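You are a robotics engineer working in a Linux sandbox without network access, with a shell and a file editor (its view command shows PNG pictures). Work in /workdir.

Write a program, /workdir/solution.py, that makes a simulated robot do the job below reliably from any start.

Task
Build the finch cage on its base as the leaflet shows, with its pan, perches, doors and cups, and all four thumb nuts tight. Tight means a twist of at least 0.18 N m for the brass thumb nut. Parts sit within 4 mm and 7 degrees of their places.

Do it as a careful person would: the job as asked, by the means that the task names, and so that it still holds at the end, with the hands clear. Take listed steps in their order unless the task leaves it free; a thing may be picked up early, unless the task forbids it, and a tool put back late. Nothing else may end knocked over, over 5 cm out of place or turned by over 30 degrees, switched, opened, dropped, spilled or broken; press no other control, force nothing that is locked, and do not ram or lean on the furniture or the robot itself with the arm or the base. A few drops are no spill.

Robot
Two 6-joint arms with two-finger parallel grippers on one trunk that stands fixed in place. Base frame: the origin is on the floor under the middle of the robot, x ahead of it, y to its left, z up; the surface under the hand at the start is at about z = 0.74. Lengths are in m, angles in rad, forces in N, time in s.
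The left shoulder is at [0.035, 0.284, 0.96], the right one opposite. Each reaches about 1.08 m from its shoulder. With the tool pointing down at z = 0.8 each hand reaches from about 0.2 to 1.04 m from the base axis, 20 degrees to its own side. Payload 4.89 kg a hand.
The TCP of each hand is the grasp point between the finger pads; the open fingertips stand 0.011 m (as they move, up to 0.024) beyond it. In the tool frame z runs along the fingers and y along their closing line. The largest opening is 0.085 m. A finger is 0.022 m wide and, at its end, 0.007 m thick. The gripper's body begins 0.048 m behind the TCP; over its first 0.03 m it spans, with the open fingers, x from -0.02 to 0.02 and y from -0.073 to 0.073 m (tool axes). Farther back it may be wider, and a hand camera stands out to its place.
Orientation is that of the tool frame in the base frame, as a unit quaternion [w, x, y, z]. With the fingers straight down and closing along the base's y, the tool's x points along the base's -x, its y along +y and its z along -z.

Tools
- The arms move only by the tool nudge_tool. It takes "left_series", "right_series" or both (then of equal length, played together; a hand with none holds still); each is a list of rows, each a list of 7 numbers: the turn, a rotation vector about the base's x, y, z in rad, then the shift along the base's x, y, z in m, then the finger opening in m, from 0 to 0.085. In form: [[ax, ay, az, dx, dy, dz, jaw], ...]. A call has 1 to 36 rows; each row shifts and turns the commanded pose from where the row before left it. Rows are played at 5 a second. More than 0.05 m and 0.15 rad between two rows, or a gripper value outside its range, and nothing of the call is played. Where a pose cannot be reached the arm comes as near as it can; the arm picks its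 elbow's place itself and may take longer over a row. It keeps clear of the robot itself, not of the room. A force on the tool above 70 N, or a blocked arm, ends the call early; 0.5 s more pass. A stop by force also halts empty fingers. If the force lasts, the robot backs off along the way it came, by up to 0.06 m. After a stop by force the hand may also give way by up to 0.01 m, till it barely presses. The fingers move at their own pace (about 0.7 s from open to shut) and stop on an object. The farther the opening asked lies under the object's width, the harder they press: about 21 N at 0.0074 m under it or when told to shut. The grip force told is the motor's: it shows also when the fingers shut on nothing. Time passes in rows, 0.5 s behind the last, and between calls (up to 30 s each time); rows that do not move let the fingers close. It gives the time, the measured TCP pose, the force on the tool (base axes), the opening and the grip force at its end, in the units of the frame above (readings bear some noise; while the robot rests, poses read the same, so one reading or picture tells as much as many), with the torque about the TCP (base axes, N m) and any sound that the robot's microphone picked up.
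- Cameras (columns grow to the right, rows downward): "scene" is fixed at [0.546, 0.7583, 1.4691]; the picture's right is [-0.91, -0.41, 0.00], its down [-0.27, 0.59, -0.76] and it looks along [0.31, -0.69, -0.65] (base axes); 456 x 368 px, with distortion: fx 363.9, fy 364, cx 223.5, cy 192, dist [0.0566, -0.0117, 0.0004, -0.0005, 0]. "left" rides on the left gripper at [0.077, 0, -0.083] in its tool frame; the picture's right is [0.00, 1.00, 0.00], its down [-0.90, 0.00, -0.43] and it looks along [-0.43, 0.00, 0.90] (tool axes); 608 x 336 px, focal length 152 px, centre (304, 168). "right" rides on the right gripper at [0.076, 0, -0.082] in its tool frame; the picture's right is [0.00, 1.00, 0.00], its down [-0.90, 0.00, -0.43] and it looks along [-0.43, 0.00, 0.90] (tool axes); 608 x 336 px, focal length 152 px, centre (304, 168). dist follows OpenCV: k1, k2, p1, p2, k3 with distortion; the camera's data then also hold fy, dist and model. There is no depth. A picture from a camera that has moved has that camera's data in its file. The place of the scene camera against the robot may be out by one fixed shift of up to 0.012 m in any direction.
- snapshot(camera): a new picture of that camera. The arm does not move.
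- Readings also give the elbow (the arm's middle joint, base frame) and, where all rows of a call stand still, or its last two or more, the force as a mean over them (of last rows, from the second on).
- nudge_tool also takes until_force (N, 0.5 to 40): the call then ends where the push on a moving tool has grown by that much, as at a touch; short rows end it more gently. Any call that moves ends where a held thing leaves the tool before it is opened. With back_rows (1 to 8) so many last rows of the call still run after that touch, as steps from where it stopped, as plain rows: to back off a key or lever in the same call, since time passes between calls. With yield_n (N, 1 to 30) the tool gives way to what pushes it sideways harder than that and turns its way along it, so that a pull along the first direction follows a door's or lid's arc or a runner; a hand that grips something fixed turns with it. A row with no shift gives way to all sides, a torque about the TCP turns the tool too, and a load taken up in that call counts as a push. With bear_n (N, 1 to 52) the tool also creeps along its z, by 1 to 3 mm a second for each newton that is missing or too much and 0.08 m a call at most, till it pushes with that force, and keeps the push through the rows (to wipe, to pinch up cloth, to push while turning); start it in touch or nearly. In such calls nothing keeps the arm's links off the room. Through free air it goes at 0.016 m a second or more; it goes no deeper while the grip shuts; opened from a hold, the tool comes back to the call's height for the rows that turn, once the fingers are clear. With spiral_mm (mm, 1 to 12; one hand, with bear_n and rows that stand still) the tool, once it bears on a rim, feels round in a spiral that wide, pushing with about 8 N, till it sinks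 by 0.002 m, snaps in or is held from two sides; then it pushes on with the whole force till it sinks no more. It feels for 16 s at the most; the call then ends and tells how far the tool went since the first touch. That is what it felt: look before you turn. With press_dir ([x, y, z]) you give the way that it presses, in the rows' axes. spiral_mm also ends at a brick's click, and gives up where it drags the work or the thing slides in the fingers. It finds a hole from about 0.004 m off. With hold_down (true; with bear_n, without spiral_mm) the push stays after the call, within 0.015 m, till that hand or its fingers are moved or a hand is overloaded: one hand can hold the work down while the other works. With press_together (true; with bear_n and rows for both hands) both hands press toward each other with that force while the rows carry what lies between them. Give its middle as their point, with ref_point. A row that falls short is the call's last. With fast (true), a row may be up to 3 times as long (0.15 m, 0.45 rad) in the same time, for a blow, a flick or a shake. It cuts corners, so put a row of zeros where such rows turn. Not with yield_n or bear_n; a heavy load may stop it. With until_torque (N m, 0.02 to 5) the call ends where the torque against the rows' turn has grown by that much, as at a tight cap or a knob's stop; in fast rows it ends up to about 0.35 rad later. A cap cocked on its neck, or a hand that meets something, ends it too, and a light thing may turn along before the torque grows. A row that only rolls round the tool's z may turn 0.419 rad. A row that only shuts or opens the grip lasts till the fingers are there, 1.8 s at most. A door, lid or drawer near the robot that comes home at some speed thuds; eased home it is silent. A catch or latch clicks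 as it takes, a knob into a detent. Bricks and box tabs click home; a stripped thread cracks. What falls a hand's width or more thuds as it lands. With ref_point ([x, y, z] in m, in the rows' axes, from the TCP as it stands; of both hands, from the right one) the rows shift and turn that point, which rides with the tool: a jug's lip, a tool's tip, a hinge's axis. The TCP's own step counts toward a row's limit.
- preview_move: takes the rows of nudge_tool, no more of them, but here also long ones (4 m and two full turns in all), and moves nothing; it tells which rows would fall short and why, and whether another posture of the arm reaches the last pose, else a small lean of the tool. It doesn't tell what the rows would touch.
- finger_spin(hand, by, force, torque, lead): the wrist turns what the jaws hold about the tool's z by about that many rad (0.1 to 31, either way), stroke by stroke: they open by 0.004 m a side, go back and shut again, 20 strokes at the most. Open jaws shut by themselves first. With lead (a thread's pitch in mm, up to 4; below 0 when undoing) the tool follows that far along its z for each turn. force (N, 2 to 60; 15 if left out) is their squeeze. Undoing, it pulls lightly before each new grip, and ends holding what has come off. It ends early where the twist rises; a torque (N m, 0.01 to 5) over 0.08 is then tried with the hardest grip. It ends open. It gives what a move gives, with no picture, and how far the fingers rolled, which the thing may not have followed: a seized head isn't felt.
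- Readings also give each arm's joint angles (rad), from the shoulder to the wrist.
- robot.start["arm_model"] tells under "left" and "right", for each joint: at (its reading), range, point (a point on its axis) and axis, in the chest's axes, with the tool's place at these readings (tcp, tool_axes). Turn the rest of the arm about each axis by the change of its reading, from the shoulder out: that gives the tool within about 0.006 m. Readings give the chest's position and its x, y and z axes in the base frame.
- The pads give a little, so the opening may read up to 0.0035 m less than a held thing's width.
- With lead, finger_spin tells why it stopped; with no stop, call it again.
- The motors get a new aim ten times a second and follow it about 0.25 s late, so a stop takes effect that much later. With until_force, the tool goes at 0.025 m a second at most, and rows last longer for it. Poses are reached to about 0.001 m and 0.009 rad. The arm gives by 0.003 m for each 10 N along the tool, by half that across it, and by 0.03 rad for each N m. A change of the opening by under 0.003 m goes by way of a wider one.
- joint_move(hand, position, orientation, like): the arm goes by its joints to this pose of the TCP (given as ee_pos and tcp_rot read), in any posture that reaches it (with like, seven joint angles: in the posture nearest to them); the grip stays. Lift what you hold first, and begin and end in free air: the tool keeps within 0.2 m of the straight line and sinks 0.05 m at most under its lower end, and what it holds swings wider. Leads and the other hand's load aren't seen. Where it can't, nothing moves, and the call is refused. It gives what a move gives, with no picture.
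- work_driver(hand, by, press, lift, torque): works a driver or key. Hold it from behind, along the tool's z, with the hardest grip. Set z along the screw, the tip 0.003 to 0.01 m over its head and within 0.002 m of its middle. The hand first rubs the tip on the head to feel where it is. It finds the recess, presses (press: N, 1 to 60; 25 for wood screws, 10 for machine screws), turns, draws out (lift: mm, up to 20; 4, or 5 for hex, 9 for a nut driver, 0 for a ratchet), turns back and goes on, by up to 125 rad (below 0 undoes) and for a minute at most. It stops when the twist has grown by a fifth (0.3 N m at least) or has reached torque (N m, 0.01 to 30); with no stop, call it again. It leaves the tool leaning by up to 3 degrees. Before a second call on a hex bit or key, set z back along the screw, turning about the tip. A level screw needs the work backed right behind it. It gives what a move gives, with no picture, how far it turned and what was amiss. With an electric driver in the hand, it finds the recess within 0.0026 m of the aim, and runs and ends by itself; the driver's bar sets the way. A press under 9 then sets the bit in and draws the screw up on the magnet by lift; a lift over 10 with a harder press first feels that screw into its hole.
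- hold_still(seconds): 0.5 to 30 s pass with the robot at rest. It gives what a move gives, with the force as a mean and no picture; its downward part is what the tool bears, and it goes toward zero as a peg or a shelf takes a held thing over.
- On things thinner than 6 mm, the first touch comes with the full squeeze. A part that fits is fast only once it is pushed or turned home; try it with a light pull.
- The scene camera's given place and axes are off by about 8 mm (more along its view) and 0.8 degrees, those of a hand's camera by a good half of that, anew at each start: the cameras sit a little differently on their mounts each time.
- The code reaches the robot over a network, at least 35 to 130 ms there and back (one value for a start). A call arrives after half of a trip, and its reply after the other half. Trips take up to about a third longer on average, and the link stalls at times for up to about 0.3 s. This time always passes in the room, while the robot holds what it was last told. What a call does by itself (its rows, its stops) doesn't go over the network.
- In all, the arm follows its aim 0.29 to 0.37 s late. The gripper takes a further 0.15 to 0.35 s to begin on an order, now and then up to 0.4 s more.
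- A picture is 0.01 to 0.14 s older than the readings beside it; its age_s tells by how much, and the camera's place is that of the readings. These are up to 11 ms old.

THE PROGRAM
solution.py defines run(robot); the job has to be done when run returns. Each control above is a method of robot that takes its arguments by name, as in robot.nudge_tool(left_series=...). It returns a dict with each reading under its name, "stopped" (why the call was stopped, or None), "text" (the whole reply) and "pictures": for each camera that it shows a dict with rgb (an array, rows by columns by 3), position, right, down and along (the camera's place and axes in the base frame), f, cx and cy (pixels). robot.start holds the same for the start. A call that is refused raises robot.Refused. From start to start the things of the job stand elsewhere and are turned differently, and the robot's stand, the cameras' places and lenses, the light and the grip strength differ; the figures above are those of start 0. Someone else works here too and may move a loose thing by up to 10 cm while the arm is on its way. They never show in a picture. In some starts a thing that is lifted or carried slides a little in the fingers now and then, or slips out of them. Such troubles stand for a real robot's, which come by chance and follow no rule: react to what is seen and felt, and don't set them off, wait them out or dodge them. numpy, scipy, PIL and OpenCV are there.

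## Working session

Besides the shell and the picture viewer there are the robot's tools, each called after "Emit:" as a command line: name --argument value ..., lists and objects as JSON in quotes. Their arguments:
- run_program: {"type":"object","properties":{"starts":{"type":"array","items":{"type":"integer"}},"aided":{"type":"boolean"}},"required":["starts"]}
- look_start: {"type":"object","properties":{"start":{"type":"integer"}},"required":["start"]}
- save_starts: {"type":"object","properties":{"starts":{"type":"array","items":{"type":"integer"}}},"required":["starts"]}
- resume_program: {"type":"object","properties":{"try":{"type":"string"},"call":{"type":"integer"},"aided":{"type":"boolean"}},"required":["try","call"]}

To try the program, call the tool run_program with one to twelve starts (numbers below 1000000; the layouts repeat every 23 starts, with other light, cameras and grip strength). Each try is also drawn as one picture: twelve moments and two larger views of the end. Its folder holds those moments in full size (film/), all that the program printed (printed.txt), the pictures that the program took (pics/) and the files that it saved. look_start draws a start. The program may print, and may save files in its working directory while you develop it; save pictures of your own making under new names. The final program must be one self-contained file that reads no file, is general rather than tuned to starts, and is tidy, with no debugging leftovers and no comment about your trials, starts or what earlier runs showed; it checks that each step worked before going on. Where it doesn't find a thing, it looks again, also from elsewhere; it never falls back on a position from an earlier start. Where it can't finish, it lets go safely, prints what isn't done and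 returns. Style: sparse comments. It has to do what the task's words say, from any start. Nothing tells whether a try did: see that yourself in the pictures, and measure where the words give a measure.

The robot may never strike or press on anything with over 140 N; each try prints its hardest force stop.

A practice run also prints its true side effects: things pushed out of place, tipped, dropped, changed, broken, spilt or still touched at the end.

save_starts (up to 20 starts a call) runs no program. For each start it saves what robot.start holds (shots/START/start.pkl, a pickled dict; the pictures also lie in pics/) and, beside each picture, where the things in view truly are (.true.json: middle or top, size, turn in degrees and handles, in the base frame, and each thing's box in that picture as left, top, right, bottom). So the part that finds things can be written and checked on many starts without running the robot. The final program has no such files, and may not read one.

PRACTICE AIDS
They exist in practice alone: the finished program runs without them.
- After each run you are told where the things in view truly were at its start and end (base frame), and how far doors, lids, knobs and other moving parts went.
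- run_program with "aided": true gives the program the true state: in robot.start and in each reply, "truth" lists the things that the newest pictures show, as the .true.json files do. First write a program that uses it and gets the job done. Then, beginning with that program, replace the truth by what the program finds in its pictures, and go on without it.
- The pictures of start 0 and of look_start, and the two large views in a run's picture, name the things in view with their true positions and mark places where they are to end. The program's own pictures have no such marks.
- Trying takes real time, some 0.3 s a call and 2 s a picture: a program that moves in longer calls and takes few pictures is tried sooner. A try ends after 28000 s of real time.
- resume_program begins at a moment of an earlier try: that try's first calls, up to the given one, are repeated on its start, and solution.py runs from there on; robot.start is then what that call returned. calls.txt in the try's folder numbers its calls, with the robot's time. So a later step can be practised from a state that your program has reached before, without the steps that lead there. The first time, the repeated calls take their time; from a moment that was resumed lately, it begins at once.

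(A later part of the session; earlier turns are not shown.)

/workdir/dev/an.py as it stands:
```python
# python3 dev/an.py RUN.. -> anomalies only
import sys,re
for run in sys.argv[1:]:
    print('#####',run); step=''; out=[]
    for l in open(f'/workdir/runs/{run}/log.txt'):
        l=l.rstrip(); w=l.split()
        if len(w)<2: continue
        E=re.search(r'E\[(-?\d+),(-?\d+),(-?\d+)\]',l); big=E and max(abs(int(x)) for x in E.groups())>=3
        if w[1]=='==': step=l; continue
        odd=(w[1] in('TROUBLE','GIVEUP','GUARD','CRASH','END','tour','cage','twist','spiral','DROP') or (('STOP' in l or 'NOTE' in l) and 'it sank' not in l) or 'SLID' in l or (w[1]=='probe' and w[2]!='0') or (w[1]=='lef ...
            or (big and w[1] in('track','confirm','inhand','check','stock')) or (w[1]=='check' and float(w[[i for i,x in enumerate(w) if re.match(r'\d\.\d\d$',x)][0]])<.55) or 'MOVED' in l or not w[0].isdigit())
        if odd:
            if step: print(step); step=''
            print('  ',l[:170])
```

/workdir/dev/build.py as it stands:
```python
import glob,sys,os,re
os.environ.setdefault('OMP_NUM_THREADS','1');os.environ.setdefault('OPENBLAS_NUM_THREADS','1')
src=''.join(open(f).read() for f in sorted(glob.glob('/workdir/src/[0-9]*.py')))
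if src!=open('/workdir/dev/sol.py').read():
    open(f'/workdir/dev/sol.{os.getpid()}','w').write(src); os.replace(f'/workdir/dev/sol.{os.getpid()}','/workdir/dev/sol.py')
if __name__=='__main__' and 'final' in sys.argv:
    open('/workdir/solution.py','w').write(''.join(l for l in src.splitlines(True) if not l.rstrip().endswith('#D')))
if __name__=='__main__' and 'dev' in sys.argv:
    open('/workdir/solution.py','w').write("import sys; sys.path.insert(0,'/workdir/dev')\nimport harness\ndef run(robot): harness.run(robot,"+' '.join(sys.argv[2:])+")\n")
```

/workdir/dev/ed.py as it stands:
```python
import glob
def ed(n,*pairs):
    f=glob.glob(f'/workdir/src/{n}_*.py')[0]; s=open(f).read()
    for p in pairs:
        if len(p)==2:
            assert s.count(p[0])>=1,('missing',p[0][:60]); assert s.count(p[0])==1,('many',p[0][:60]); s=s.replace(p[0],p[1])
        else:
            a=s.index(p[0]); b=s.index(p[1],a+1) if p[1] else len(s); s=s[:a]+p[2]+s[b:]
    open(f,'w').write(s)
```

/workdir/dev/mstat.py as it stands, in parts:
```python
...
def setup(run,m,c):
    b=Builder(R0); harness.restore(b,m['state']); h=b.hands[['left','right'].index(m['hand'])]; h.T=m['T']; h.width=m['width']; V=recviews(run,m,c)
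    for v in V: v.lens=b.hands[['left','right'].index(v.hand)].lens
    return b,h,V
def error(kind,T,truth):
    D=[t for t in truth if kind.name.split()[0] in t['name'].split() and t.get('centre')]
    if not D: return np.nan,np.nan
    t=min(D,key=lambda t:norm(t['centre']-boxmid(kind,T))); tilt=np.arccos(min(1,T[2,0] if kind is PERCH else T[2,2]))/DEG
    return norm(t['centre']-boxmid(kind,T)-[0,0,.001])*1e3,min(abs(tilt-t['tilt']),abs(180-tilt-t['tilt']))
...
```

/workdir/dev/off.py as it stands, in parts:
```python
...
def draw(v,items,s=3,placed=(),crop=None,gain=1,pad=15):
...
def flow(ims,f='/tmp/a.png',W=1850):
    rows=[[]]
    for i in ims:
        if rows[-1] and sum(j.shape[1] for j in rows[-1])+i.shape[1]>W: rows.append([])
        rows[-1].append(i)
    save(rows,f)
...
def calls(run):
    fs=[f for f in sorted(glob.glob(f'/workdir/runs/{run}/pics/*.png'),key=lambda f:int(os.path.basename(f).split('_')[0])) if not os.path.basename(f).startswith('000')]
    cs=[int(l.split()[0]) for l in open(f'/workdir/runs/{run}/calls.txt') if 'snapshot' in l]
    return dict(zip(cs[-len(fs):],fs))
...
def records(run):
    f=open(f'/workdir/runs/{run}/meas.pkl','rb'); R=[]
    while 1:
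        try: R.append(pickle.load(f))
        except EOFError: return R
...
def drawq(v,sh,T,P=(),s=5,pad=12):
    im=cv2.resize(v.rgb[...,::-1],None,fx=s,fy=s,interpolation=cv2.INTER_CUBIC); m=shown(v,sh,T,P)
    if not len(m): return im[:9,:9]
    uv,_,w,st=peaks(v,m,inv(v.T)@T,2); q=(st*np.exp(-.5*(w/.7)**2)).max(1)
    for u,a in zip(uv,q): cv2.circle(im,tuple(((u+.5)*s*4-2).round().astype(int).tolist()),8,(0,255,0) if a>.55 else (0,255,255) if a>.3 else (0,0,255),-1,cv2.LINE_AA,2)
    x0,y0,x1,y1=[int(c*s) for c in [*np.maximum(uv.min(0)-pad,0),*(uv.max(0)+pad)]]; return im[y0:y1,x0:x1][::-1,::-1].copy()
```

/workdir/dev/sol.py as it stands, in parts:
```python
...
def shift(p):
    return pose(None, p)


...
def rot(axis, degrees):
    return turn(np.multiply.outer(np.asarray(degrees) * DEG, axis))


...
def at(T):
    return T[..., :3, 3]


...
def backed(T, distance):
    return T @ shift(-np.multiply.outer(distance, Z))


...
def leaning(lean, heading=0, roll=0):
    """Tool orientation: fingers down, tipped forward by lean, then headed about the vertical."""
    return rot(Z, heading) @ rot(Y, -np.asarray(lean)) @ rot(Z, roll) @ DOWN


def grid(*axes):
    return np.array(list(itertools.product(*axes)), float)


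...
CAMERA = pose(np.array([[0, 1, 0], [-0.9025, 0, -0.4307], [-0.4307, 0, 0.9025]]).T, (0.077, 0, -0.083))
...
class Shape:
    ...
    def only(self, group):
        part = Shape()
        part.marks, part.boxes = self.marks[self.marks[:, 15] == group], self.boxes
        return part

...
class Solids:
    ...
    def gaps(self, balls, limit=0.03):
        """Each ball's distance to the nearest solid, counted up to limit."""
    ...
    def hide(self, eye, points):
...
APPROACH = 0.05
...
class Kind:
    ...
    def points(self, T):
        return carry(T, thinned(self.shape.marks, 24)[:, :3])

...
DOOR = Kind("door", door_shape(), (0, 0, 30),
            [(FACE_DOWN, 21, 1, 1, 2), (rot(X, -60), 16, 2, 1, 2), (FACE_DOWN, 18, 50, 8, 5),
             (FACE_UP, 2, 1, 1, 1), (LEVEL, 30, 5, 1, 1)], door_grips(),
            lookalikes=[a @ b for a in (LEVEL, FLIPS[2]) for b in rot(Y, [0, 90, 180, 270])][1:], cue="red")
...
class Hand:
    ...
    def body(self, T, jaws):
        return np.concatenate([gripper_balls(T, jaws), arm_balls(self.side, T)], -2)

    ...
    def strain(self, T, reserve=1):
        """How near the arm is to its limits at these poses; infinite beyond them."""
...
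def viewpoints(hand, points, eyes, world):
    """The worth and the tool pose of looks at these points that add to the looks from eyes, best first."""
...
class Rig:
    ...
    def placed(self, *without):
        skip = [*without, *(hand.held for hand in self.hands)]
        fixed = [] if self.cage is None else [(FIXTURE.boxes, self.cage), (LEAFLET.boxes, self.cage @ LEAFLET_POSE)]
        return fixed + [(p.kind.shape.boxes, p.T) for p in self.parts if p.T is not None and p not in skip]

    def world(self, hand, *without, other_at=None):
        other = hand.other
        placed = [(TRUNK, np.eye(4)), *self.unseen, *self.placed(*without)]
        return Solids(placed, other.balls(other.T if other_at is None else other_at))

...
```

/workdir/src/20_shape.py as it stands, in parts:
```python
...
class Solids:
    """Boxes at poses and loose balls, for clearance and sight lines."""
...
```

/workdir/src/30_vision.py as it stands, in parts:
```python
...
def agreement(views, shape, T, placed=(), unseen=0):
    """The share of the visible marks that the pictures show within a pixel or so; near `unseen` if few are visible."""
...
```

```bash
cd /workdir/runs/024_start42; awk '($1>=608 && $1<=640) || ($1>=693 && $1<=745) || ($1>=912 && $1<=940)' log.txt | grep -v " base " | awk '!/ mv / || ($1>=625 && $1<=640) || $1>=934' | cut -c1-175
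```

```text
608 check left door 0.47 [-0.3 -1.0 -0.1] [0.1 0.6 1.1] [-70,46,70]t0E[1,1,0]
608 == right door 1273s cpu154 23:51
613 track door 0.73[-197,258,21]t89E[1,-1,-1]
613 near 0.74[-197,258,21]t90E[1,-1,-1] 0.35[-213,282,10]t60E[-11,20,-10]
613 pick door left 5.26 at[0.0 -13.1 28.0] z[0.0 1.0 0.3] skew0 open74 world z[-0.2 0.2 -1.0] x[-0.6 0.7 0.3]
615 confirm 0.74 True 0.56[-197,258,21]t89E[1,-1,-1]
618 meet [-180.4 10.7 217.9] [0.3 -0.8 -0.5] at[0.0 30.7 50.7] z[0.0 -0.9 -0.5] skew0 open28 world z[-0.1 0.9 0.4] x[0.8 0.3 -0.5]
622 inhand 2 0.56 [1.7 -0.0 -0.3 0.6 -0.6 0.1] SLID 0.64 [1.7 -0.0 -0.3 0.6 -0.6 0.1] [-177,0,212]t74E[-1,-1,1]
622 meet [-180.7 11.7 219.2] [0.3 -0.8 -0.5] at[0.0 30.7 50.7] z[0.0 -0.9 -0.5] skew0 open28 world z[-0.1 0.9 0.4] x[0.8 0.3 -0.5]
624 inhand 3 0.58 [1.6 0.0 -0.4 0.7 -0.8 0.3] SLID 0.65 [1.6 0.0 -0.4 0.7 -0.8 0.3] [-177,0,212]t74E[-1,-1,1]
625   mv 1318s r 10 uf4 [-175.4 -35.8 199.5] e [-0.8 -1.4 -0.2] 0.34 F [-0.3 -0.1 -0.1] w28.1 
626   mv 1319s r 1  [-174.8 -35.1 199.7] e [0.6 0.7 0.2] 0.36 F [-0.2 0.1 0.4] w13.8 
627   mv 1320s l 1  [-180.6 11.6 219.3] e [0.0 0.0 -0.1] 0.00 F [-0.1 -0.1 -0.3] w70.7 
628   mv 1322s l 5  [-193.8 49.6 242.6] e [1.5 -2.7 -1.8] 0.00 F [0.1 -0.9 -0.1] w70.7 
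629   mv 1326s l 13  [-289.5 432.9 309.6] e [0.2 1.5 1.0] 0.18 F [-0.1 -0.3 -0.3] w70.7 
629 put right door right tool z [0.9 0.0 -0.5] x [-0.5 -0.0 -0.9]
631   mv 1336s r 43  [-152.4 -43.3 163.3] e [2.4 1.1 -0.3] 0.24 F [-0.2 0.5 -0.7] w13.8 
632   mv 1340s l 14  [-99.4 1.5 215.0] e [-2.2 -1.8 0.6] 0.33 F [-0.8 0.5 0.0] w59.8 
634 inhand 2 0.47 [4.4 -0.2 3.5 -0.3 -2.9 0.3] SLID 0.61 [4.4 -0.2 3.5 -0.3 -2.9 0.3] [-120,-43,138]t3E[-1,0,-2]
635   mv 1344s r 11 uf3 [-101.1 -46.0 158.1] e [-0.7 0.5 -0.6] 0.37 F [-0.2 -0.4 1.0] w13.8 
636   mv 1345s r 1  [-101.0 -46.2 159.5] e [-0.6 0.3 0.8] 0.37 F [-1.7 0.4 0.0] w13.8 
637   mv 1347s r 17 uf2.5 [-100.9 -46.8 157.3] e [-0.5 -0.3 18.6] 0.29 F [-0.6 0.4 0.9] w13.8 F!
637 probe 0 -2.60 [-70,-47,130]t0E[-1,0,-2]
638   mv 1348s r 1  [-101.1 -46.6 160.2] e [-0.2 0.2 -0.1] 0.16 F [0.1 0.1 -0.1] w13.8 
639   mv 1349s r 1 uf3 [-100.7 -47.5 158.9] e [-0.3 0.1 0.2] 0.22 F [0.2 -1.3 -0.7] w13.8 F!
640   mv 1352s r 16 uf2.5 [-101.3 -47.0 147.0] e [-0.9 0.6 8.3] 0.73 F [-0.8 1.2 1.0] w13.8 F!
640 probe 1 7.70 [-70,-47,120]t1E[-1,0,-2]
693 inhand 2 0.46 [1.3 -0.2 6.6 1.2 -1.4 0.1] SLID 0.59 [1.3 -0.2 6.6 1.2 -1.4 0.1] [-121,-47,142]t2E[3,-1,-1]
695 MOVED in hand [-1.1 -0.1 2.1] down is [-0.5 -0.0 0.9]
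698 TROUBLE the right door would not go in
698 == right door 1430s cpu162 23:58
705 track door -
705 near 0.57[-207,24,1]t87E[2,0,-1] 0.37[-231,30,1]t86E[-23,8,-1]
710 track door 0.72[-208,22,2]t90E[0,-2,0]
710 near 0.39[-232,28,0]t82E[-25,5,-2] 0.37[-207,22,10]t75E[-3,-4,-10]
710 pick door right 0.41 at[0.0 30.7 50.7] z[0.0 -0.9 -0.5] skew0 open28 world z[0.5 -0.1 -0.9] x[0.8 -0.2 0.5]
713 confirm 0.72 True 0.29[-208,22,2]t91E[0,-1,0]
713 TROUBLE the door is no longer where it was
713 == right door 1468s cpu166 23:59
717 track door 0.78[-209,24,1]t89E[0,1,-1]
717 near 0.78[-209,24,1]t90E[0,1,-1] 0.37[-228,30,16]t51E[-13,7,-3]
717 pick door left 0.52 at[0.0 30.7 50.7] z[0.0 -0.9 -0.5] skew0 open28 world z[0.5 -0.1 -0.9] x[-0.8 0.2 -0.5]
720 confirm 0.78 True 0.29[-208,24,1]t90E[0,1,-1]
720 TROUBLE the door is no longer where it was
720 == right door 1485s cpu168 23:59
724 track door 0.70[-208,22,1]t88E[1,-2,-1]
724 near 0.70[-208,22,1]t88E[1,-2,-1] 0.37[-223,38,20]t90E[-9,15,1]
724 pick door right 1.12 at[0.0 25.8 55.7] z[0.0 -0.5 -0.9] skew0 open28 world z[0.8 -0.2 -0.5] x[0.5 -0.1 0.8]
727 confirm 0.71 True 0.34[-208,22,0]t88E[1,-2,-1]
727 TROUBLE the door is no longer where it was
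727 == right door 1508s cpu171 00:00
731 track door 0.81[-209,24,0]t89E[0,1,-2]
731 near 0.81[-209,24,0]t89E[0,1,-2] 0.33[-238,33,22]t89E[-28,13,1]
731 pick door left 1.18 at[0.0 25.8 55.7] z[0.0 -0.5 -0.9] skew0 open28 world z[0.8 -0.2 -0.5] x[-0.5 0.2 -0.9]
734 confirm 0.81 True 0.58[-209,24,0]t89E[0,1,-2]
737 put right door left tool z [0.5 -0.0 -0.9] x [0.9 -0.0 0.5]
741 inhand 2 0.66 [-1.0 -0.0 -0.2 -0.0 -0.6 0.0]  0.67 [-1.2 -0.0 -0.0 -0.0 -0.9 0.0] [-125,-47,141]t1E[1,0,0]
743 probe 0 7.55 [-69,-47,121]t1E[1,0,0]
912 track yellow cup 0.68[1,471,8]t73E[0,-2,1]
912 pick yellow cup left 1.06 at[4.1 0.0 46.1] z[-0.5 0.0 -0.9] skew0 open57 world z[0.1 -0.7 -0.7] x[0.1 0.7 -0.7]
914 confirm 0.68 True 0.51[1,471,8]t73E[0,-2,1]
917 put yellow cup left tool z [0.0 -0.5 -0.9] x [0.0 -0.9 0.5]
921 inhand 2 0.53 [1.7 -0.0 1.4 0.8 0.8 1.0] SLID 0.63 [1.7 -0.0 1.4 0.8 0.8 1.0] [1,147,138]t2E[0,-2,-1]
923 probe 0 12.91 [0,126,116]t0E[0,-2,-1]
924 left -0.81
928 check yellow cup 0.65 [0.8 0.9 -2.2] [0.0 -0.3 -0.0] [0,127,108]t0E[0,-2,0]
928 == blue cup 1936s cpu193 00:17
933 track blue cup 0.55[12,-159,19]t0E[-4,-1,-1]
933 pick blue cup right 1.28 at[4.1 0.0 46.1] z[-0.5 0.0 -0.9] skew0 open57 world z[-0.1 0.5 -0.9] x[0.1 -0.9 -0.5]
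934   mv 1956s r 25  [14.9 -188.2 90.7] e [-0.8 -1.2 1.3] 0.26 F [0.5 -0.3 -0.4] w57.4 
935 confirm 0.55 True 0.43[12,-159,19]t0E[-3,-2,-1]
936   mv 1959s r 11 uf4 [12.8 -162.5 46.0] e [0.3 -0.1 0.1] 0.27 F [0.2 -0.3 -0.9] w57.4 
937   mv 1960s r 1  [13.2 -162.4 46.3] e [0.4 0.1 0.3] 0.48 F [0.4 0.8 1.3] w43.0 
938   mv 1965s r 18  [13.7 -164.1 184.9] e [0.4 -1.7 -1.4] 0.28 F [0.2 0.7 -6.7] w43.0 
938 put blue cup right tool z [0.0 0.5 -0.9] x [0.0 -0.9 -0.5]
939   mv 1966s r 3  [0.3 -154.5 169.7] e [0.3 -1.4 3.3] 0.17 F [0.7 -2.3 -4.0] w43.0 
940   mv 1971s l 17  [-104.8 -139.1 278.3] e [-0.5 -1.8 0.4] 0.21 F [0.4 -0.2 -0.1] w60.4 
```

```bash
cd /workdir/dev; python3 an.py 024_start36 024_start45 024_start46 | grep -v "spiral\|check.*door" | cut -c1-150 | head -70
```

```text
##### 024_start36
   52 cage [911.0 -0.5 751.8] [0.6 -0.9 1.0] 0.80
97 == rear right post 203s cpu69 23:19
   112 inhand 2 0.58 [2.2 -0.1 0.3 -0.3 0.5 0.1] SLID 0.77 [2.2 -0.1 0.3 -0.3 0.5 0.1] [69,-101,287]t1E[0,0,0]
141 == front right post 306s cpu72 23:22
   155 inhand 2 0.62 [0.4 0.0 0.4 0.2 -0.1 -0.4] SLID 0.66 [0.4 0.0 0.4 0.2 -0.1 -0.4] [-65,-100,283]t1E[-1,0,-1]
226 == right end 483s cpu80 23:29
   231 track end 0.33[-215,-450,33]t91E[0,4,8]
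271 == left perch 589s cpu87 23:32
   285 inhand 2 0.48 [-0.8 -0.0 -0.7 -0.0 -0.3 -0.0] SLID 0.53 [-0.8 -0.0 -0.7 -0.0 -0.3 -0.0] [3,43,200]t30E[-1,0,0]
   291 inhand 2 0.52 [-0.8 -0.0 -0.9 -0.0 -1.0 -0.1] SLID 0.56 [-0.8 -0.0 -0.9 -0.0 -1.0 -0.1] [1,44,183]t30E[0,0,0]
   293 probe 1 14.67 [-1,44,163]t30E[0,0,0]
298 == left door 636s cpu90 23:33
   323 inhand 2 0.54 [-1.5 -0.0 -1.2 -0.3 1.2 -0.4] SLID 0.60 [-1.5 -0.0 -1.2 -0.3 1.2 -0.4] [-125,45,143]t1E[-1,0,2]
   330 probe 1 4.64 [-69,43,123]t1E[-1,0,2]
   333 probe 2 4.34 [-69,46,124]t0E[-1,0,1]
   336 probe 3 4.24 [-69,45,124]t0E[-1,0,1]
   343 probe 4 7.95 [-69,45,120]t1E[1,0,-1]
   346 probe 5 6.05 [-67,45,122]t1E[1,0,-1]
   349 probe 6 6.25 [-67,43,121]t1E[0,0,-1]
   352 probe 7 8.05 [-68,47,120]t0E[0,0,-1]
   355 probe 8 8.35 [-68,44,119]t1E[0,0,-1]
   359 inhand 2 0.52 [-0.0 0.0 1.7 0.1 0.4 0.0] SLID 0.60 [-0.0 0.0 1.7 0.1 0.4 0.0] [-121,46,143]t0E[1,0,0]
   362 probe 9 16.36 [-69,46,111]t1E[1,0,-1]
367 == right door 761s cpu96 23:38
   392 inhand 2 0.56 [-0.3 0.0 1.8 -0.0 -0.9 0.0] SLID 0.64 [-0.3 0.0 1.8 -0.0 -0.9 0.0] [-119,-45,142]t2E[1,0,-1]
452 == rear right thumb nut 949s cpu105 23:44
   459 TROUBLE the thumb nut is no longer where it was
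459 == rear right thumb nut 971s cpu107 23:45
   465 TROUBLE the thumb nut is no longer where it was
465 == rear right thumb nut 984s cpu110 23:45
   479 TROUBLE the thumb nut could not be passed on
547 == front right thumb nut 1170s cpu135 23:53
   555 TROUBLE the thumb nut is no longer where it was
555 == front right thumb nut 1195s cpu137 23:54
   561 TROUBLE the thumb nut is no longer where it was
561 == front right thumb nut 1211s cpu140 23:54
   572 inhand 1 0.56 [-0.4 -0.0 -0.3 0.0 2.6 -0.0] SLID 0.63 [-0.4 -0.0 -0.3 0.0 2.6 -0.0] [-66,-99,222]t2
612 == blue cup 1322s cpu145 23:58
   635 END 1369s cpu147 mem322 missing []
##### 024_start45
   52 cage [860.4 0.2 751.4] [-0.1 -0.7 0.9] 0.83
244 == left perch 508s cpu81 23:29
   258 inhand 2 0.71 [0.7 0.0 -1.0 0.0 0.0 0.1] SLID 0.75 [0.7 0.0 -1.0 0.0 0.0 0.1] [-1,-45,200]t15E[-1,0,-1]
288 == left door 589s cpu86 23:31
   320 probe 1 4.25 [-68,43,122]t1E[-1,-1,0]
   323 probe 2 4.35 [-68,46,122]t1E[-1,0,-1]
   327 probe 3 4.45 [-68,45,122]t1E[-1,0,-1]
   334 probe 4 15.43 [-69,45,112]t2E[0,0,-1]
339 == right door 682s cpu91 23:35
   353 inhand 2 0.58 [0.5 0.1 -0.4 -0.7 0.3 -0.1] SLID 0.62 [0.5 0.1 -0.4 -0.7 0.3 -0.1] [-175,0,211]t30E[0,0,0]
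   364 inhand 2 0.58 [0.6 -0.0 0.5 0.0 -0.2 -0.0] SLID 0.62 [0.6 -0.0 0.5 0.0 -0.2 -0.0] [-121,-45,142]t2E[1,0,-1]
   370 probe 1 6.17 [-68,-46,122]t2E[0,0,-1]
   373 probe 2 6.27 [-67,-44,122]t2E[0,0,-1]
   377 probe 3 15.87 [-68,-45,112]t2E[1,0,-1]
526 == yellow cup 1068s cpu111 23:51
   536 DROP yellow 4 13
   537   mv 1094s l 6  [-116.2 232.6 179.9] e [-0.1 -0.6 0.1] 0.23 F [0.3 -0.3 -1.0] w54.7  NOTE heard: thud
   538 TROUBLE the yellow cup slipped out of the fingers
538 == yellow cup 1096s cpu112 23:51
   593 tour 0.65[-115,233,19]t1E[0,0,-1] 0.04[18,-301,21]t58E[134,-533,1]
   603 MOVED in hand [20.8 -0.1 -1.2] down is [0.5 0.0 0.9]
614 == blue cup 1225s cpu126 23:55
   624 DROP blue 9 20
   625   mv 1250s r 11  [-25.6 -312.6 185.4] e [-0.4 0.6 0.2] 0.38 F [-0.3 -0.1 0.0] w54.1  NOTE heard: thud
   626 TROUBLE the blue cup slipped out of the fingers
626 == blue cup 1252s cpu129 23:55
   682 tour 0.63[-31,-325,19]t0E[1,0,-1]
   699 inhand 2 0.53 [-0.3 -0.0 1.2 0.3 0.5 -0.3] SLID 0.58 [-0.3 -0.0 1.2 0.3 0.5 -0.3] [0,-148,139]t1E[0,0,-1]
   708 END 1393s cpu144 mem303 missing []
```

```bash
cd /workdir/dev; cat > doors.py <<'E'
import re,glob,sys,numpy as np,collections
R=[]
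for f in sorted(sum([glob.glob(f'/workdir/runs/{p}*/log.txt') for p in sys.argv[1:]],[])):
    try: TR={int(l.split()[0]):l for l in open(f.replace('log','truth'))}
    except: continue
    door=False
    for l in open(f):
        w=l.split()
        if len(w)<3: continue
        if w[1]=='==': door='door' in l
        if door and w[1]=='probe':
            T=eval(TR[int(w[0])].split(' ',1)[1]); fr=[t for t in T if 'front' in t[0]]; D=[t for t in T if 'door' in t[0] and t[1][2]>.85]
            if not fr or not D: continue
            d=(np.array(D[0][1])-fr[0][1])*1e3; est=eval(re.match(r'\[.*?\]',w[4])[0]); E=eval(w[4].split('E')[1])
            R.append((f[14:26],int(w[0]),int(w[2]),float(w[3]),round(d[0]),round(d[1]-45*np.sign(d[1])),round(d[2]),D[0][3],D[0][2]-fr[0][2],E,int(np.sign(d[1]))))
G=collections.defaultdict(list)
for r in R: G[r[4],r[5]].append('IN' if r[3]>13 else str(r[6]))
for k in sorted(G): print(k,' '.join(G[k]))
print('first probes'); 
for r in R:
    if r[2]==0: print(r)
E
python3 doors.py 019 02; sed -n '/^def front_shape/,/^def end_shape/p;/^def door_shape/,/^def perch/p' ../src/40_parts.py; sed -n '/^def door_grips/,/^def [a-z]*_grips/p' ../src/41_grips.py
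```

```text
(-19, -3) 22
(-18, -4) 22
(-18, 0) 22
(-17, -4) 22
(-17, -3) 18 22
(-17, -2) 18
(-17, 1) IN
(-16, -2) 28 18 22 18
(-16, -1) IN 18 17 17 30 17 18 IN
(-16, 0) 19 19 18 IN IN 17 23 27 IN IN IN
(-16, 1) IN 18 19
(-15, -2) 18
(-15, -1) IN 19 19 19 19 17 IN 26 26 19 IN
(-15, 0) IN 19 IN 19 IN IN 19 19 19 19 19 19
(-15, 1) 17 19 IN 17 IN 19
(-14, -3) 19
(-14, -2) 19
(-14, -1) 19 19
(-14, 0) IN
(-14, 1) IN
(-14, 2) 19
first probes
('022_start10/', 412, 0, 16.57, -15, 0, 6, 1, 0.0, [0, 0, 1], 1)
('022_start10/', 445, 0, 14.93, -15, -1, 11, 2, 0.0, [1, 0, -2], -1)
('022_start18/', 336, 0, 5.28, -15, 0, 19, 2, 0.0, [0, 0, 0], 1)
('022_start18/', 379, 0, 15.26, -16, 1, 9, 2, -1.0, [-1, 0, 0], -1)
('022_start20/', 327, 0, 16.45, -14, 1, 7, 1, -1.0, [-1, 0, 0], 1)
('022_start20/', 361, 0, 5.38, -15, 0, 19, 1, 0.0, [0, 0, -1], -1)
('022_start8/l', 420, 0, 15.59, -14, 0, 9, 1, 0.0, [-2, 0, -1], 1)
('022_start8/l', 452, 0, 16.17, -15, 0, 7, 0, 0.0, [-1, 0, 1], -1)
('023_start25/', 528, 0, 16.36, -15, 0, 9, 1, 1.0, [0, 0, -2], 1)
('023_start25/', 561, 0, 3.18, -16, 0, 19, 3, 0.0, [-1, 0, 2], -1)
('023_start34/', 332, 0, 17.01, -16, 0, 7, 0, 0.0, [0, 0, -1], 1)
('023_start34/', 364, 0, 16.91, -15, 1, 8, 1, -1.0, [0, 0, -1], -1)
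('024_start36/', 326, 0, 4.34, -15, 0, 19, 1, -2.0, [-1, 0, 1], 1)
('024_start36/', 395, 0, 16.16, -16, 0, 9, 0, 0.0, [1, 0, -1], -1)
('024_start42/', 599, 0, 7.21, -16, 0, 17, 0, 0.0, [1, 0, 0], 1)
('024_start42/', 637, 0, -2.6, -16, -2, 28, 4, 0.0, [-1, 0, -2], -1)
('024_start42/', 743, 0, 7.55, -16, -1, 17, 0, 0.0, [1, 0, 0], -1)
('024_start45/', 316, 0, 4.65, -15, 0, 19, 1, 0.0, [-1, 1, -1], 1)
('024_start45/', 367, 0, 6.27, -15, 0, 19, 2, 0.0, [1, 0, -1], -1)
('024_start46/', 307, 0, 7.23, -16, -1, 18, 4, 1.0, [0, 0, -1], 1)
('024_start46/', 342, 0, 16.14, -15, -1, 8, 0, 0.0, [-1, 0, 0], -1)
def front_shape():
    s = back_shape(mesh_from=60)
    s.spacing = 8
    for x in both(DOOR_X):
        s.wire((x - 20, 0, 11), (x + 20, 0, 11), radius=1.2)
        s.wire((x - 20, 0, 56.5), (x + 20, 0, 56.5), radius=1.2)
        for a in both(1):
            for edge in (25.9, 34.3):
                s.line((x + a * edge, 7.5, 5), (x + a * edge, 7.5, 48))
            s.solid((x + a * 25.9, x + a * 34.3), (1.5, 9), (0, 61))
    return s


def end_shape():
def door_shape():
    s = Shape(6)
    s.wire((-28.8, 0, 1.2), (28.8, 0, 1.2), (28.8, 0, 58.8), (-28.8, 0, 58.8), (-28.8, 0, 1.2), radius=1.2)
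    s.solid(both(30), both(1.2), (0, 60), MESH)
    s.group = DETAIL
    for k in 9.5 * np.arange(-2.5, 3):
        s.wire((k, 0, 6.25), (k, 0, 53.75), radius=0.5, weight=0.5, count=5)
        s.wire((-23.75, 0, 30 + k), (23.75, 0, 30 + k), radius=0.5, weight=0.5, count=5)
    s.group = TELLTALE
    s.spacing = 4
    s.block(both(6.7), (1.2, 20.6), (35.6, 51.7))
    s.spots = grid(both(4), (3, 12), (38, 50)) * MM
    return s


def perch_shape():
def door_grips():
    knob = [pinches((0, 4, 44), -Y, closing, width, range(-60, 61, 15), best=35 * closing[0], firm=closing[0])
            for closing, width in ((X, 14), (Z, 17))]
    return knob + [pinches(8 * Y + 30 * Z + k * np.cross(closing, Y), Y, closing, 60, range(-90, 91, 15),
                           cost=abs(k) / 30, firm=False, flat=False) for closing in (X, Z) for k in (-15, 0, 15)]


def perch_grips():
```

```bash
cd /workdir/dev; python3 - <<'E'
from mstat import *
run='024_start42'; c=calls(run); R={m['call']:m for m in records(run)}
b,h,V=setup(run,R[651],c); A=h.T@h.grip
b2,h2,_=setup(run,R[671],c); B=h.T@h2.grip
for T in (A,B): print(error(DOOR,T,R[651]['truth']),[[round(agreement([v],DOOR.shape.only(g),T,b.placed()),2) for g in (0,1,2)] for v in V])
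print([at(inv(b.cage)@v.T)*1e3 for v in V])
flow([draw(v,[(DOOR.shape.only(TELLTALE),mm(0,0,2000))],1,crop=None) for v in V]+[drawq(v,DOOR.shape,T,b.placed(),s=5 if i==0 else 4) for i,v in enumerate(V) for T in (A,B)])
E
```

```text
(np.float64(2.074741408500436), np.float64(3.330690375067652)) [[np.float64(0.37), np.float64(0.45), np.float64(0.32)], [np.float64(0.5), np.float64(0.45), np.float64(0.34)]]
(np.float64(3.0197223913252533), np.float64(3.2316627027603584)) [[np.float64(0.62), np.float64(0.37), np.float64(0.62)], [np.float64(0.69), np.float64(0.54), np.float64(0.5)]]
[array([-195.58,    1.47,  281.03]), array([-262.52,  -50.13,  149.14])]
```

View /tmp/a.png

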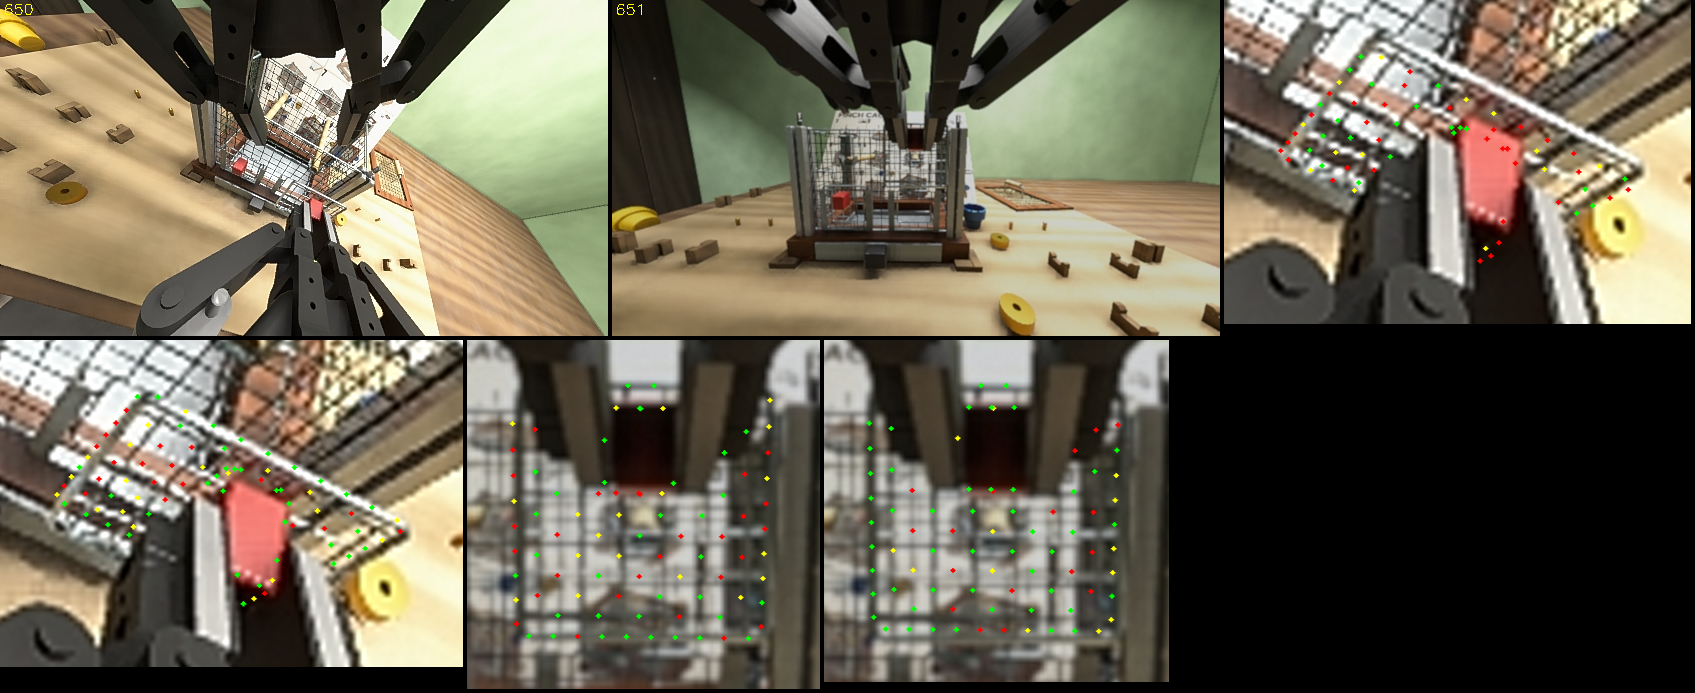

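```bash
cd /workdir/dev; python3 - <<'E'
import glob,collections,numpy as np
G=collections.defaultdict(list)
for f in glob.glob('/tmp/fake*.log'):
    k=None
    for l in open(f):
        w=l.split()
        if w[1]=='put': k=l.split('put ')[1].split(' tool')[0].rsplit(' ',1)[0].split()[-1]
        if w[1]=='meet': k='meet'
        if w[1]=='watch': G[k].append((float(w[2]),abs(float(w[3]))))
for k,v in G.items(): print(k,len(v),'dist',np.percentile(v,[10,50,90],axis=0)[:,0],'along',np.percentile(v,[10,30,50,90],axis=0)[:,1].round(2))
E
python3 - <<'E'
from mstat import *
import sol
run='024_start42'; c=calls(run); R={m['call']:m for m in records(run)}
b,h,V=setup(run,R[651],c); o=h.other; o.T=o.rest; o.width=.06
for dx in (0,-.03,-.06):
  T0=h.T; h.T=shift(dx*X)@T0
  pts=DOOR.points(h.T@h.grip); home=shift((.055,0,-.072))@T0
  W=viewpoints(o,pts,pts.mean(0)+h.T[:3,[0,2]].T,b.world(o,other_at=np.array([h.T,home,backed(home,APPROACH)])))
  print(dx,[(round(w,2),((at(T@CAMERA)-pts.mean(0))*1e3).round().tolist()) for w,T in W[:4]])
  centre=pts.mean(0); heading, dip, far, roll = grid(range(-160, 161, 20), (15, 30, 45, 60, 80), (1, 1.25, 1.55, 2), (0, -60, 60)).T
  aim = leaning(90 - dip, heading) @ rot(Z, roll); sight=aim[:,:3,2]; places=centre-sight*(far*.125)[:,None]; tools = shift(places) @ aim @ rot(Y, 7) @ shift(-at(CAMERA))
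  w=b.world(o,other_at=np.array([h.T,home,backed(home,APPROACH)])); ok=np.isfinite(o.strain(tools))&(abs(sight[:,1])>.6); g=w.gaps(o.body(tools[ok],.06)).min(1)
  print(ok.sum(),(g>.02).sum(),[(heading[k],dip[k],far[k],roll[k],round(w.hide(places[k],pts).mean(),2),round(float(o.strain(tools[k])),2)) for k in np.flatnonzero(ok)[g>.02] if far[k]<1.3][:8]); h.T=T0
E
```

```text
pan 23 dist [0.24 0.24 0.25] along [0.86 0.86 0.86 0.87]
post 92 dist [0.2  0.25 0.25] along [0.83 0.84 0.84 0.94]
back 23 dist [0.22 0.22 0.22] along [0.54 0.54 0.54 0.54]
front 23 dist [0.22 0.22 0.22] along [0.77 0.77 0.77 0.77]
end 46 dist [0.17 0.27 0.27] along [0.83 0.84 0.84 0.84]
perch 46 dist [0.16 0.16 0.25] along [0.74 0.85 0.89 0.98]
door 46 dist [0.15 0.19 0.25] along [0.59 0.77 0.77 0.86]
meet 47 dist [0.12 0.12 0.13] along [0.03 0.34 0.44 0.88]
roof 23 dist [0.22 0.26 0.27] along [0.21 0.31 0.35 0.5 ]
cup 46 dist [0.24 0.24 0.25] along [0.09 0.17 0.25 0.55]
0 [(np.float64(0.06), [114.0, 210.0, 60.0]), (np.float64(0.04), [22.0, 167.0, 92.0]), (np.float64(0.04), [-67.0, 52.0, 131.0]), (np.float64(0.04), [-67.0, 52.0, 131.0])]
140 44 [(np.float64(-100.0), np.float64(30.0), np.float64(1.25), np.float64(0.0), np.float64(0.62), 0.13), (np.float64(-100.0), np.float64(45.0), np.float64(1.25), np.float64(0.0), np.float64(0.71), 0.12), (np.float64(-80.0), np.float64(45.0), np.float64(1.25), np.float64(0.0), np.float64(0.79), 0.09), (np.float64(-40.0), np.float64(15.0), np.float64(1.25), np.float64(-60.0), np.float64(0.92), 0.06)]
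-0.03 [(np.float64(0.03), [77.0, 147.0, 92.0]), (np.float64(0.02), [98.0, 89.0, 133.0]), (np.float64(0.02), [114.0, 210.0, 60.0]), (np.float64(0.01), [62.0, 120.0, 133.0])]
154 52 [(np.float64(-120.0), np.float64(30.0), np.float64(1.25), np.float64(0.0), np.float64(0.67), 0.24), (np.float64(-60.0), np.float64(15.0), np.float64(1.0), np.float64(-60.0), np.float64(0.96), 0.1), (np.float64(-60.0), np.float64(15.0), np.float64(1.25), np.float64(-60.0), np.float64(0.96), 0.1), (np.float64(-60.0), np.float64(30.0), np.float64(1.0), np.float64(-60.0), np.float64(1.0), 0.08), (np.float64(-60.0), np.float64(30.0), np.float64(1.25), np.float64(-60.0), np.float64(1.0), 0.08), (np.float64(-60.0), np.float64(45.0), np.float64(1.25), np.float64(-60.0), np.float64(1.0), 0.07), (np.float64(-40.0), np.float64(15.0), np.float64(1.25), np.float64(-60.0), np.float64(1.0), 0.06)]
-0.06 [(np.float64(0.0), [-30.0, 135.0, 74.0]), (np.float64(0.0), [-36.0, 167.0, 92.0]), (np.float64(0.0), [22.0, 167.0, 92.0]), (np.float64(0.0), [22.0, 167.0, 92.0])]
161 51 [(np.float64(-100.0), np.float64(45.0), np.float64(1.25), np.float64(-60.0), np.float64(1.0), 0.14), (np.float64(-80.0), np.float64(30.0), np.float64(1.25), np.float64(-60.0), np.float64(0.96), 0.12), (np.float64(-80.0), np.float64(45.0), np.float64(1.25), np.float64(-60.0), np.float64(1.0), 0.09), (np.float64(-60.0), np.float64(30.0), np.float64(1.25), np.float64(-60.0), np.float64(1.0), 0.08), (np.float64(-60.0), np.float64(45.0), np.float64(1.25), np.float64(-60.0), np.float64(1.0), 0.07)]
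```

```bash
cd /workdir/dev; python3 - <<'E'
from ed import ed
ed(50,('''def viewpoints(hand, points, eyes, world):
    """The worth and the tool pose of looks at these points that add to the looks from eyes, best first."""''','''def viewpoints(hand, points, eyes, world, screens):
    """The worth and the tool pose of looks past the screens that add to the looks from eyes, best first."""'''),
("(1 - world.hide(places[k], points).mean()) ** 2","(1 - screens.hide(places[k], points).mean()) ** 2"),
('''        ways = viewpoints(hand, points, eyes, self.world(hand, other_at=other_at))
''','''        screens = Solids(self.placed(), hand.other.body(hand.other.T, hand.other.width))
        ways = viewpoints(hand, points, eyes, self.world(hand, other_at=other_at), screens)
'''))
E
cat > wstat.py <<'E'
import glob,collections,numpy as np
G=collections.defaultdict(list)
for f in glob.glob('/tmp/fake*.log'):
    k=None
    for l in open(f):
        w=l.split()
        if w[1]=='put': k=l.split('put ')[1].split(' tool')[0].rsplit(' ',1)[0].split()[-1]
        if w[1]=='meet': k='meet'
        if w[1]=='watch': G[k].append((float(w[2]),abs(float(w[3]))))
for k,v in G.items(): print(k,len(v),'dist',np.percentile(v,[10,50,90],axis=0)[:,0],'along',np.percentile(v,[10,30,50,90],axis=0)[:,1].round(2))
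E
rm /tmp/fake*.log; python3 build.py; (python3 fake.py 1 2 3 4  > /tmp/f1.txt 2>&1 &); python3 fake.py 13 19 20 22 ; cat /tmp/f1.txt; python3 wstat.py; sed -n '/^class Solids/,$p' ../src/20_shape.py; grep -h "put.*door" /tmp/fake*.log | cut -d' ' -f3- | sort | uniq -c
```

```text
13 cpu19 sim823 HO:doorx2
19 cpu24 sim847 HO:endx2 HO:doorx2
20 cpu20 sim812 HO:doorx2
22 cpu15 sim782 HO:doorx2
1 cpu21 sim844 HO:end HO:doorx2
2 cpu21 sim806 HO:doorx2
3 cpu17 sim789 HO:doorx2
4 cpu16 sim798 HO:doorx2
pan 8 dist [0.24  0.25  0.323] along [0.65 0.86 0.86 0.87]
post 32 dist [0.16 0.2  0.25] along [0.62 0.68 0.84 0.84]
back 8 dist [0.18 0.18 0.18] along [0.3 0.3 0.3 0.3]
front 8 dist [0.17  0.17  0.185] along [0.73 0.78 0.88 0.88]
end 16 dist [0.16 0.17 0.27] along [0.8  0.84 0.84 0.95]
perch 16 dist [0.13  0.175 0.25 ] along [0.69 0.7  0.82 0.92]
meet 19 dist [0.12  0.12  0.166] along [0.48 0.55 0.64 0.82]
door 16 dist [0.15 0.15 0.19] along [0.11 0.11 0.11 0.61]
roof 8 dist [0.22  0.22  0.288] along [0.14 0.31 0.35 0.52]
cup 16 dist [0.24 0.24 0.25] along [0.25 0.26 0.26 0.55]
class Solids:
    """Boxes at poses and loose balls, for clearance and sight lines."""

    def __init__(self, placed, balls=()):
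        self.balls = np.reshape(balls, (-1, 4))
        placed = [(boxes, T) for boxes, T in placed if len(boxes)]
        self.frames = np.concatenate([T @ shift(b[:, :3]) for b, T in placed] + [np.zeros((0, 4, 4))])
        boxes = np.vstack([b for b, _ in placed] + [np.zeros((0, 7))])
        self.half, self.hides = boxes[:, 3:6], boxes[:, 6]
        self.back = inv(self.frames)
        self.extent = (abs(self.frames[:, :3, :3]) @ self.half[:, :, None])[..., 0]

    def gaps(self, balls, limit=0.03):
        """Each ball's distance to the nearest solid, counted up to limit."""
        flat = balls.reshape(-1, 4)
        gaps = np.full(len(flat), limit)
        low = np.ascontiguousarray((flat[:, :3] - flat[:, 3:] - limit).T)
        high = np.ascontiguousarray((flat[:, :3] + flat[:, 3:] + limit).T)
        starts, ends = at(self.frames) - self.extent, at(self.frames) + self.extent
        for k in np.flatnonzero((starts < high.max(1)).all(1) & (ends > low.min(1)).all(1)):
            near = np.flatnonzero((low[2] < ends[k, 2]) & (low[1] < ends[k, 1]) & (high[1] > starts[k, 1]))
            near = near[(low[0, near] < ends[k, 0]) & (high[0, near] > starts[k, 0])]
            if len(near):
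                over = abs(carry(self.back[k], flat[near, :3])) - self.half[k]
                dist = norm(np.maximum(over, 0)) + np.minimum(over.max(1), 0)
                gaps[near] = np.minimum(gaps[near], dist - flat[near, 3])
        for k in range(0, len(self.balls), 15):
            group = self.balls[k:k + 15]
            start, end = (group[:, :3] - group[:, 3:]).min(0), (group[:, :3] + group[:, 3:]).max(0)
            near = np.flatnonzero(((low < end[:, None]) & (high > start[:, None])).all(0))
            dist = (cdist(flat[near, :3], group[:, :3]) - group[:, 3]).min(1)
            gaps[near] = np.minimum(gaps[near], dist - flat[near, 3])
        return gaps.reshape(balls.shape[:-1])

    def hide(self, eye, points):
        opaque = self.hides > CLEAR
        back, half, share = self.back[opaque], self.half[opaque, None] - 0.0004, self.hides[opaque, None]
        start = carry(back, eye[None])
        way = carry(back, points) - start + 1e-12
        a, b = (-half - start) / way, (half - start) / way
        enter, leave = np.minimum(a, b).max(-1), np.maximum(a, b).min(-1)
        hidden = ((enter < leave) & (leave > 0) & (enter < share - 0.002 / norm(points - eye))).any(0)
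        return hidden | behind_balls(eye, points, self.balls)


def behind_balls(eye, points, balls):
    balls = balls[norm(balls[:, :3] - eye) > balls[:, 3] + 0.01]
    to_ball, sight = balls[:, :3] - eye, points - eye
    depth = unit(sight) @ to_ball.T
    near_line = (to_ball**2).sum(1) - depth**2 < (balls[:, 3] + 0.001) ** 2
    return (near_line & (depth > 0.012) & (depth < norm(sight)[:, None] + 0.002)).any(1)
      8 left door right tool z [0.7 0.0 -0.7] x [-0.7 -0.0 -0.7]
      5 right door right tool z [0.7 0.0 -0.7] x [-0.7 -0.0 -0.7]
      3 right door right tool z [0.9 0.0 -0.5] x [-0.5 -0.0 -0.9]
```

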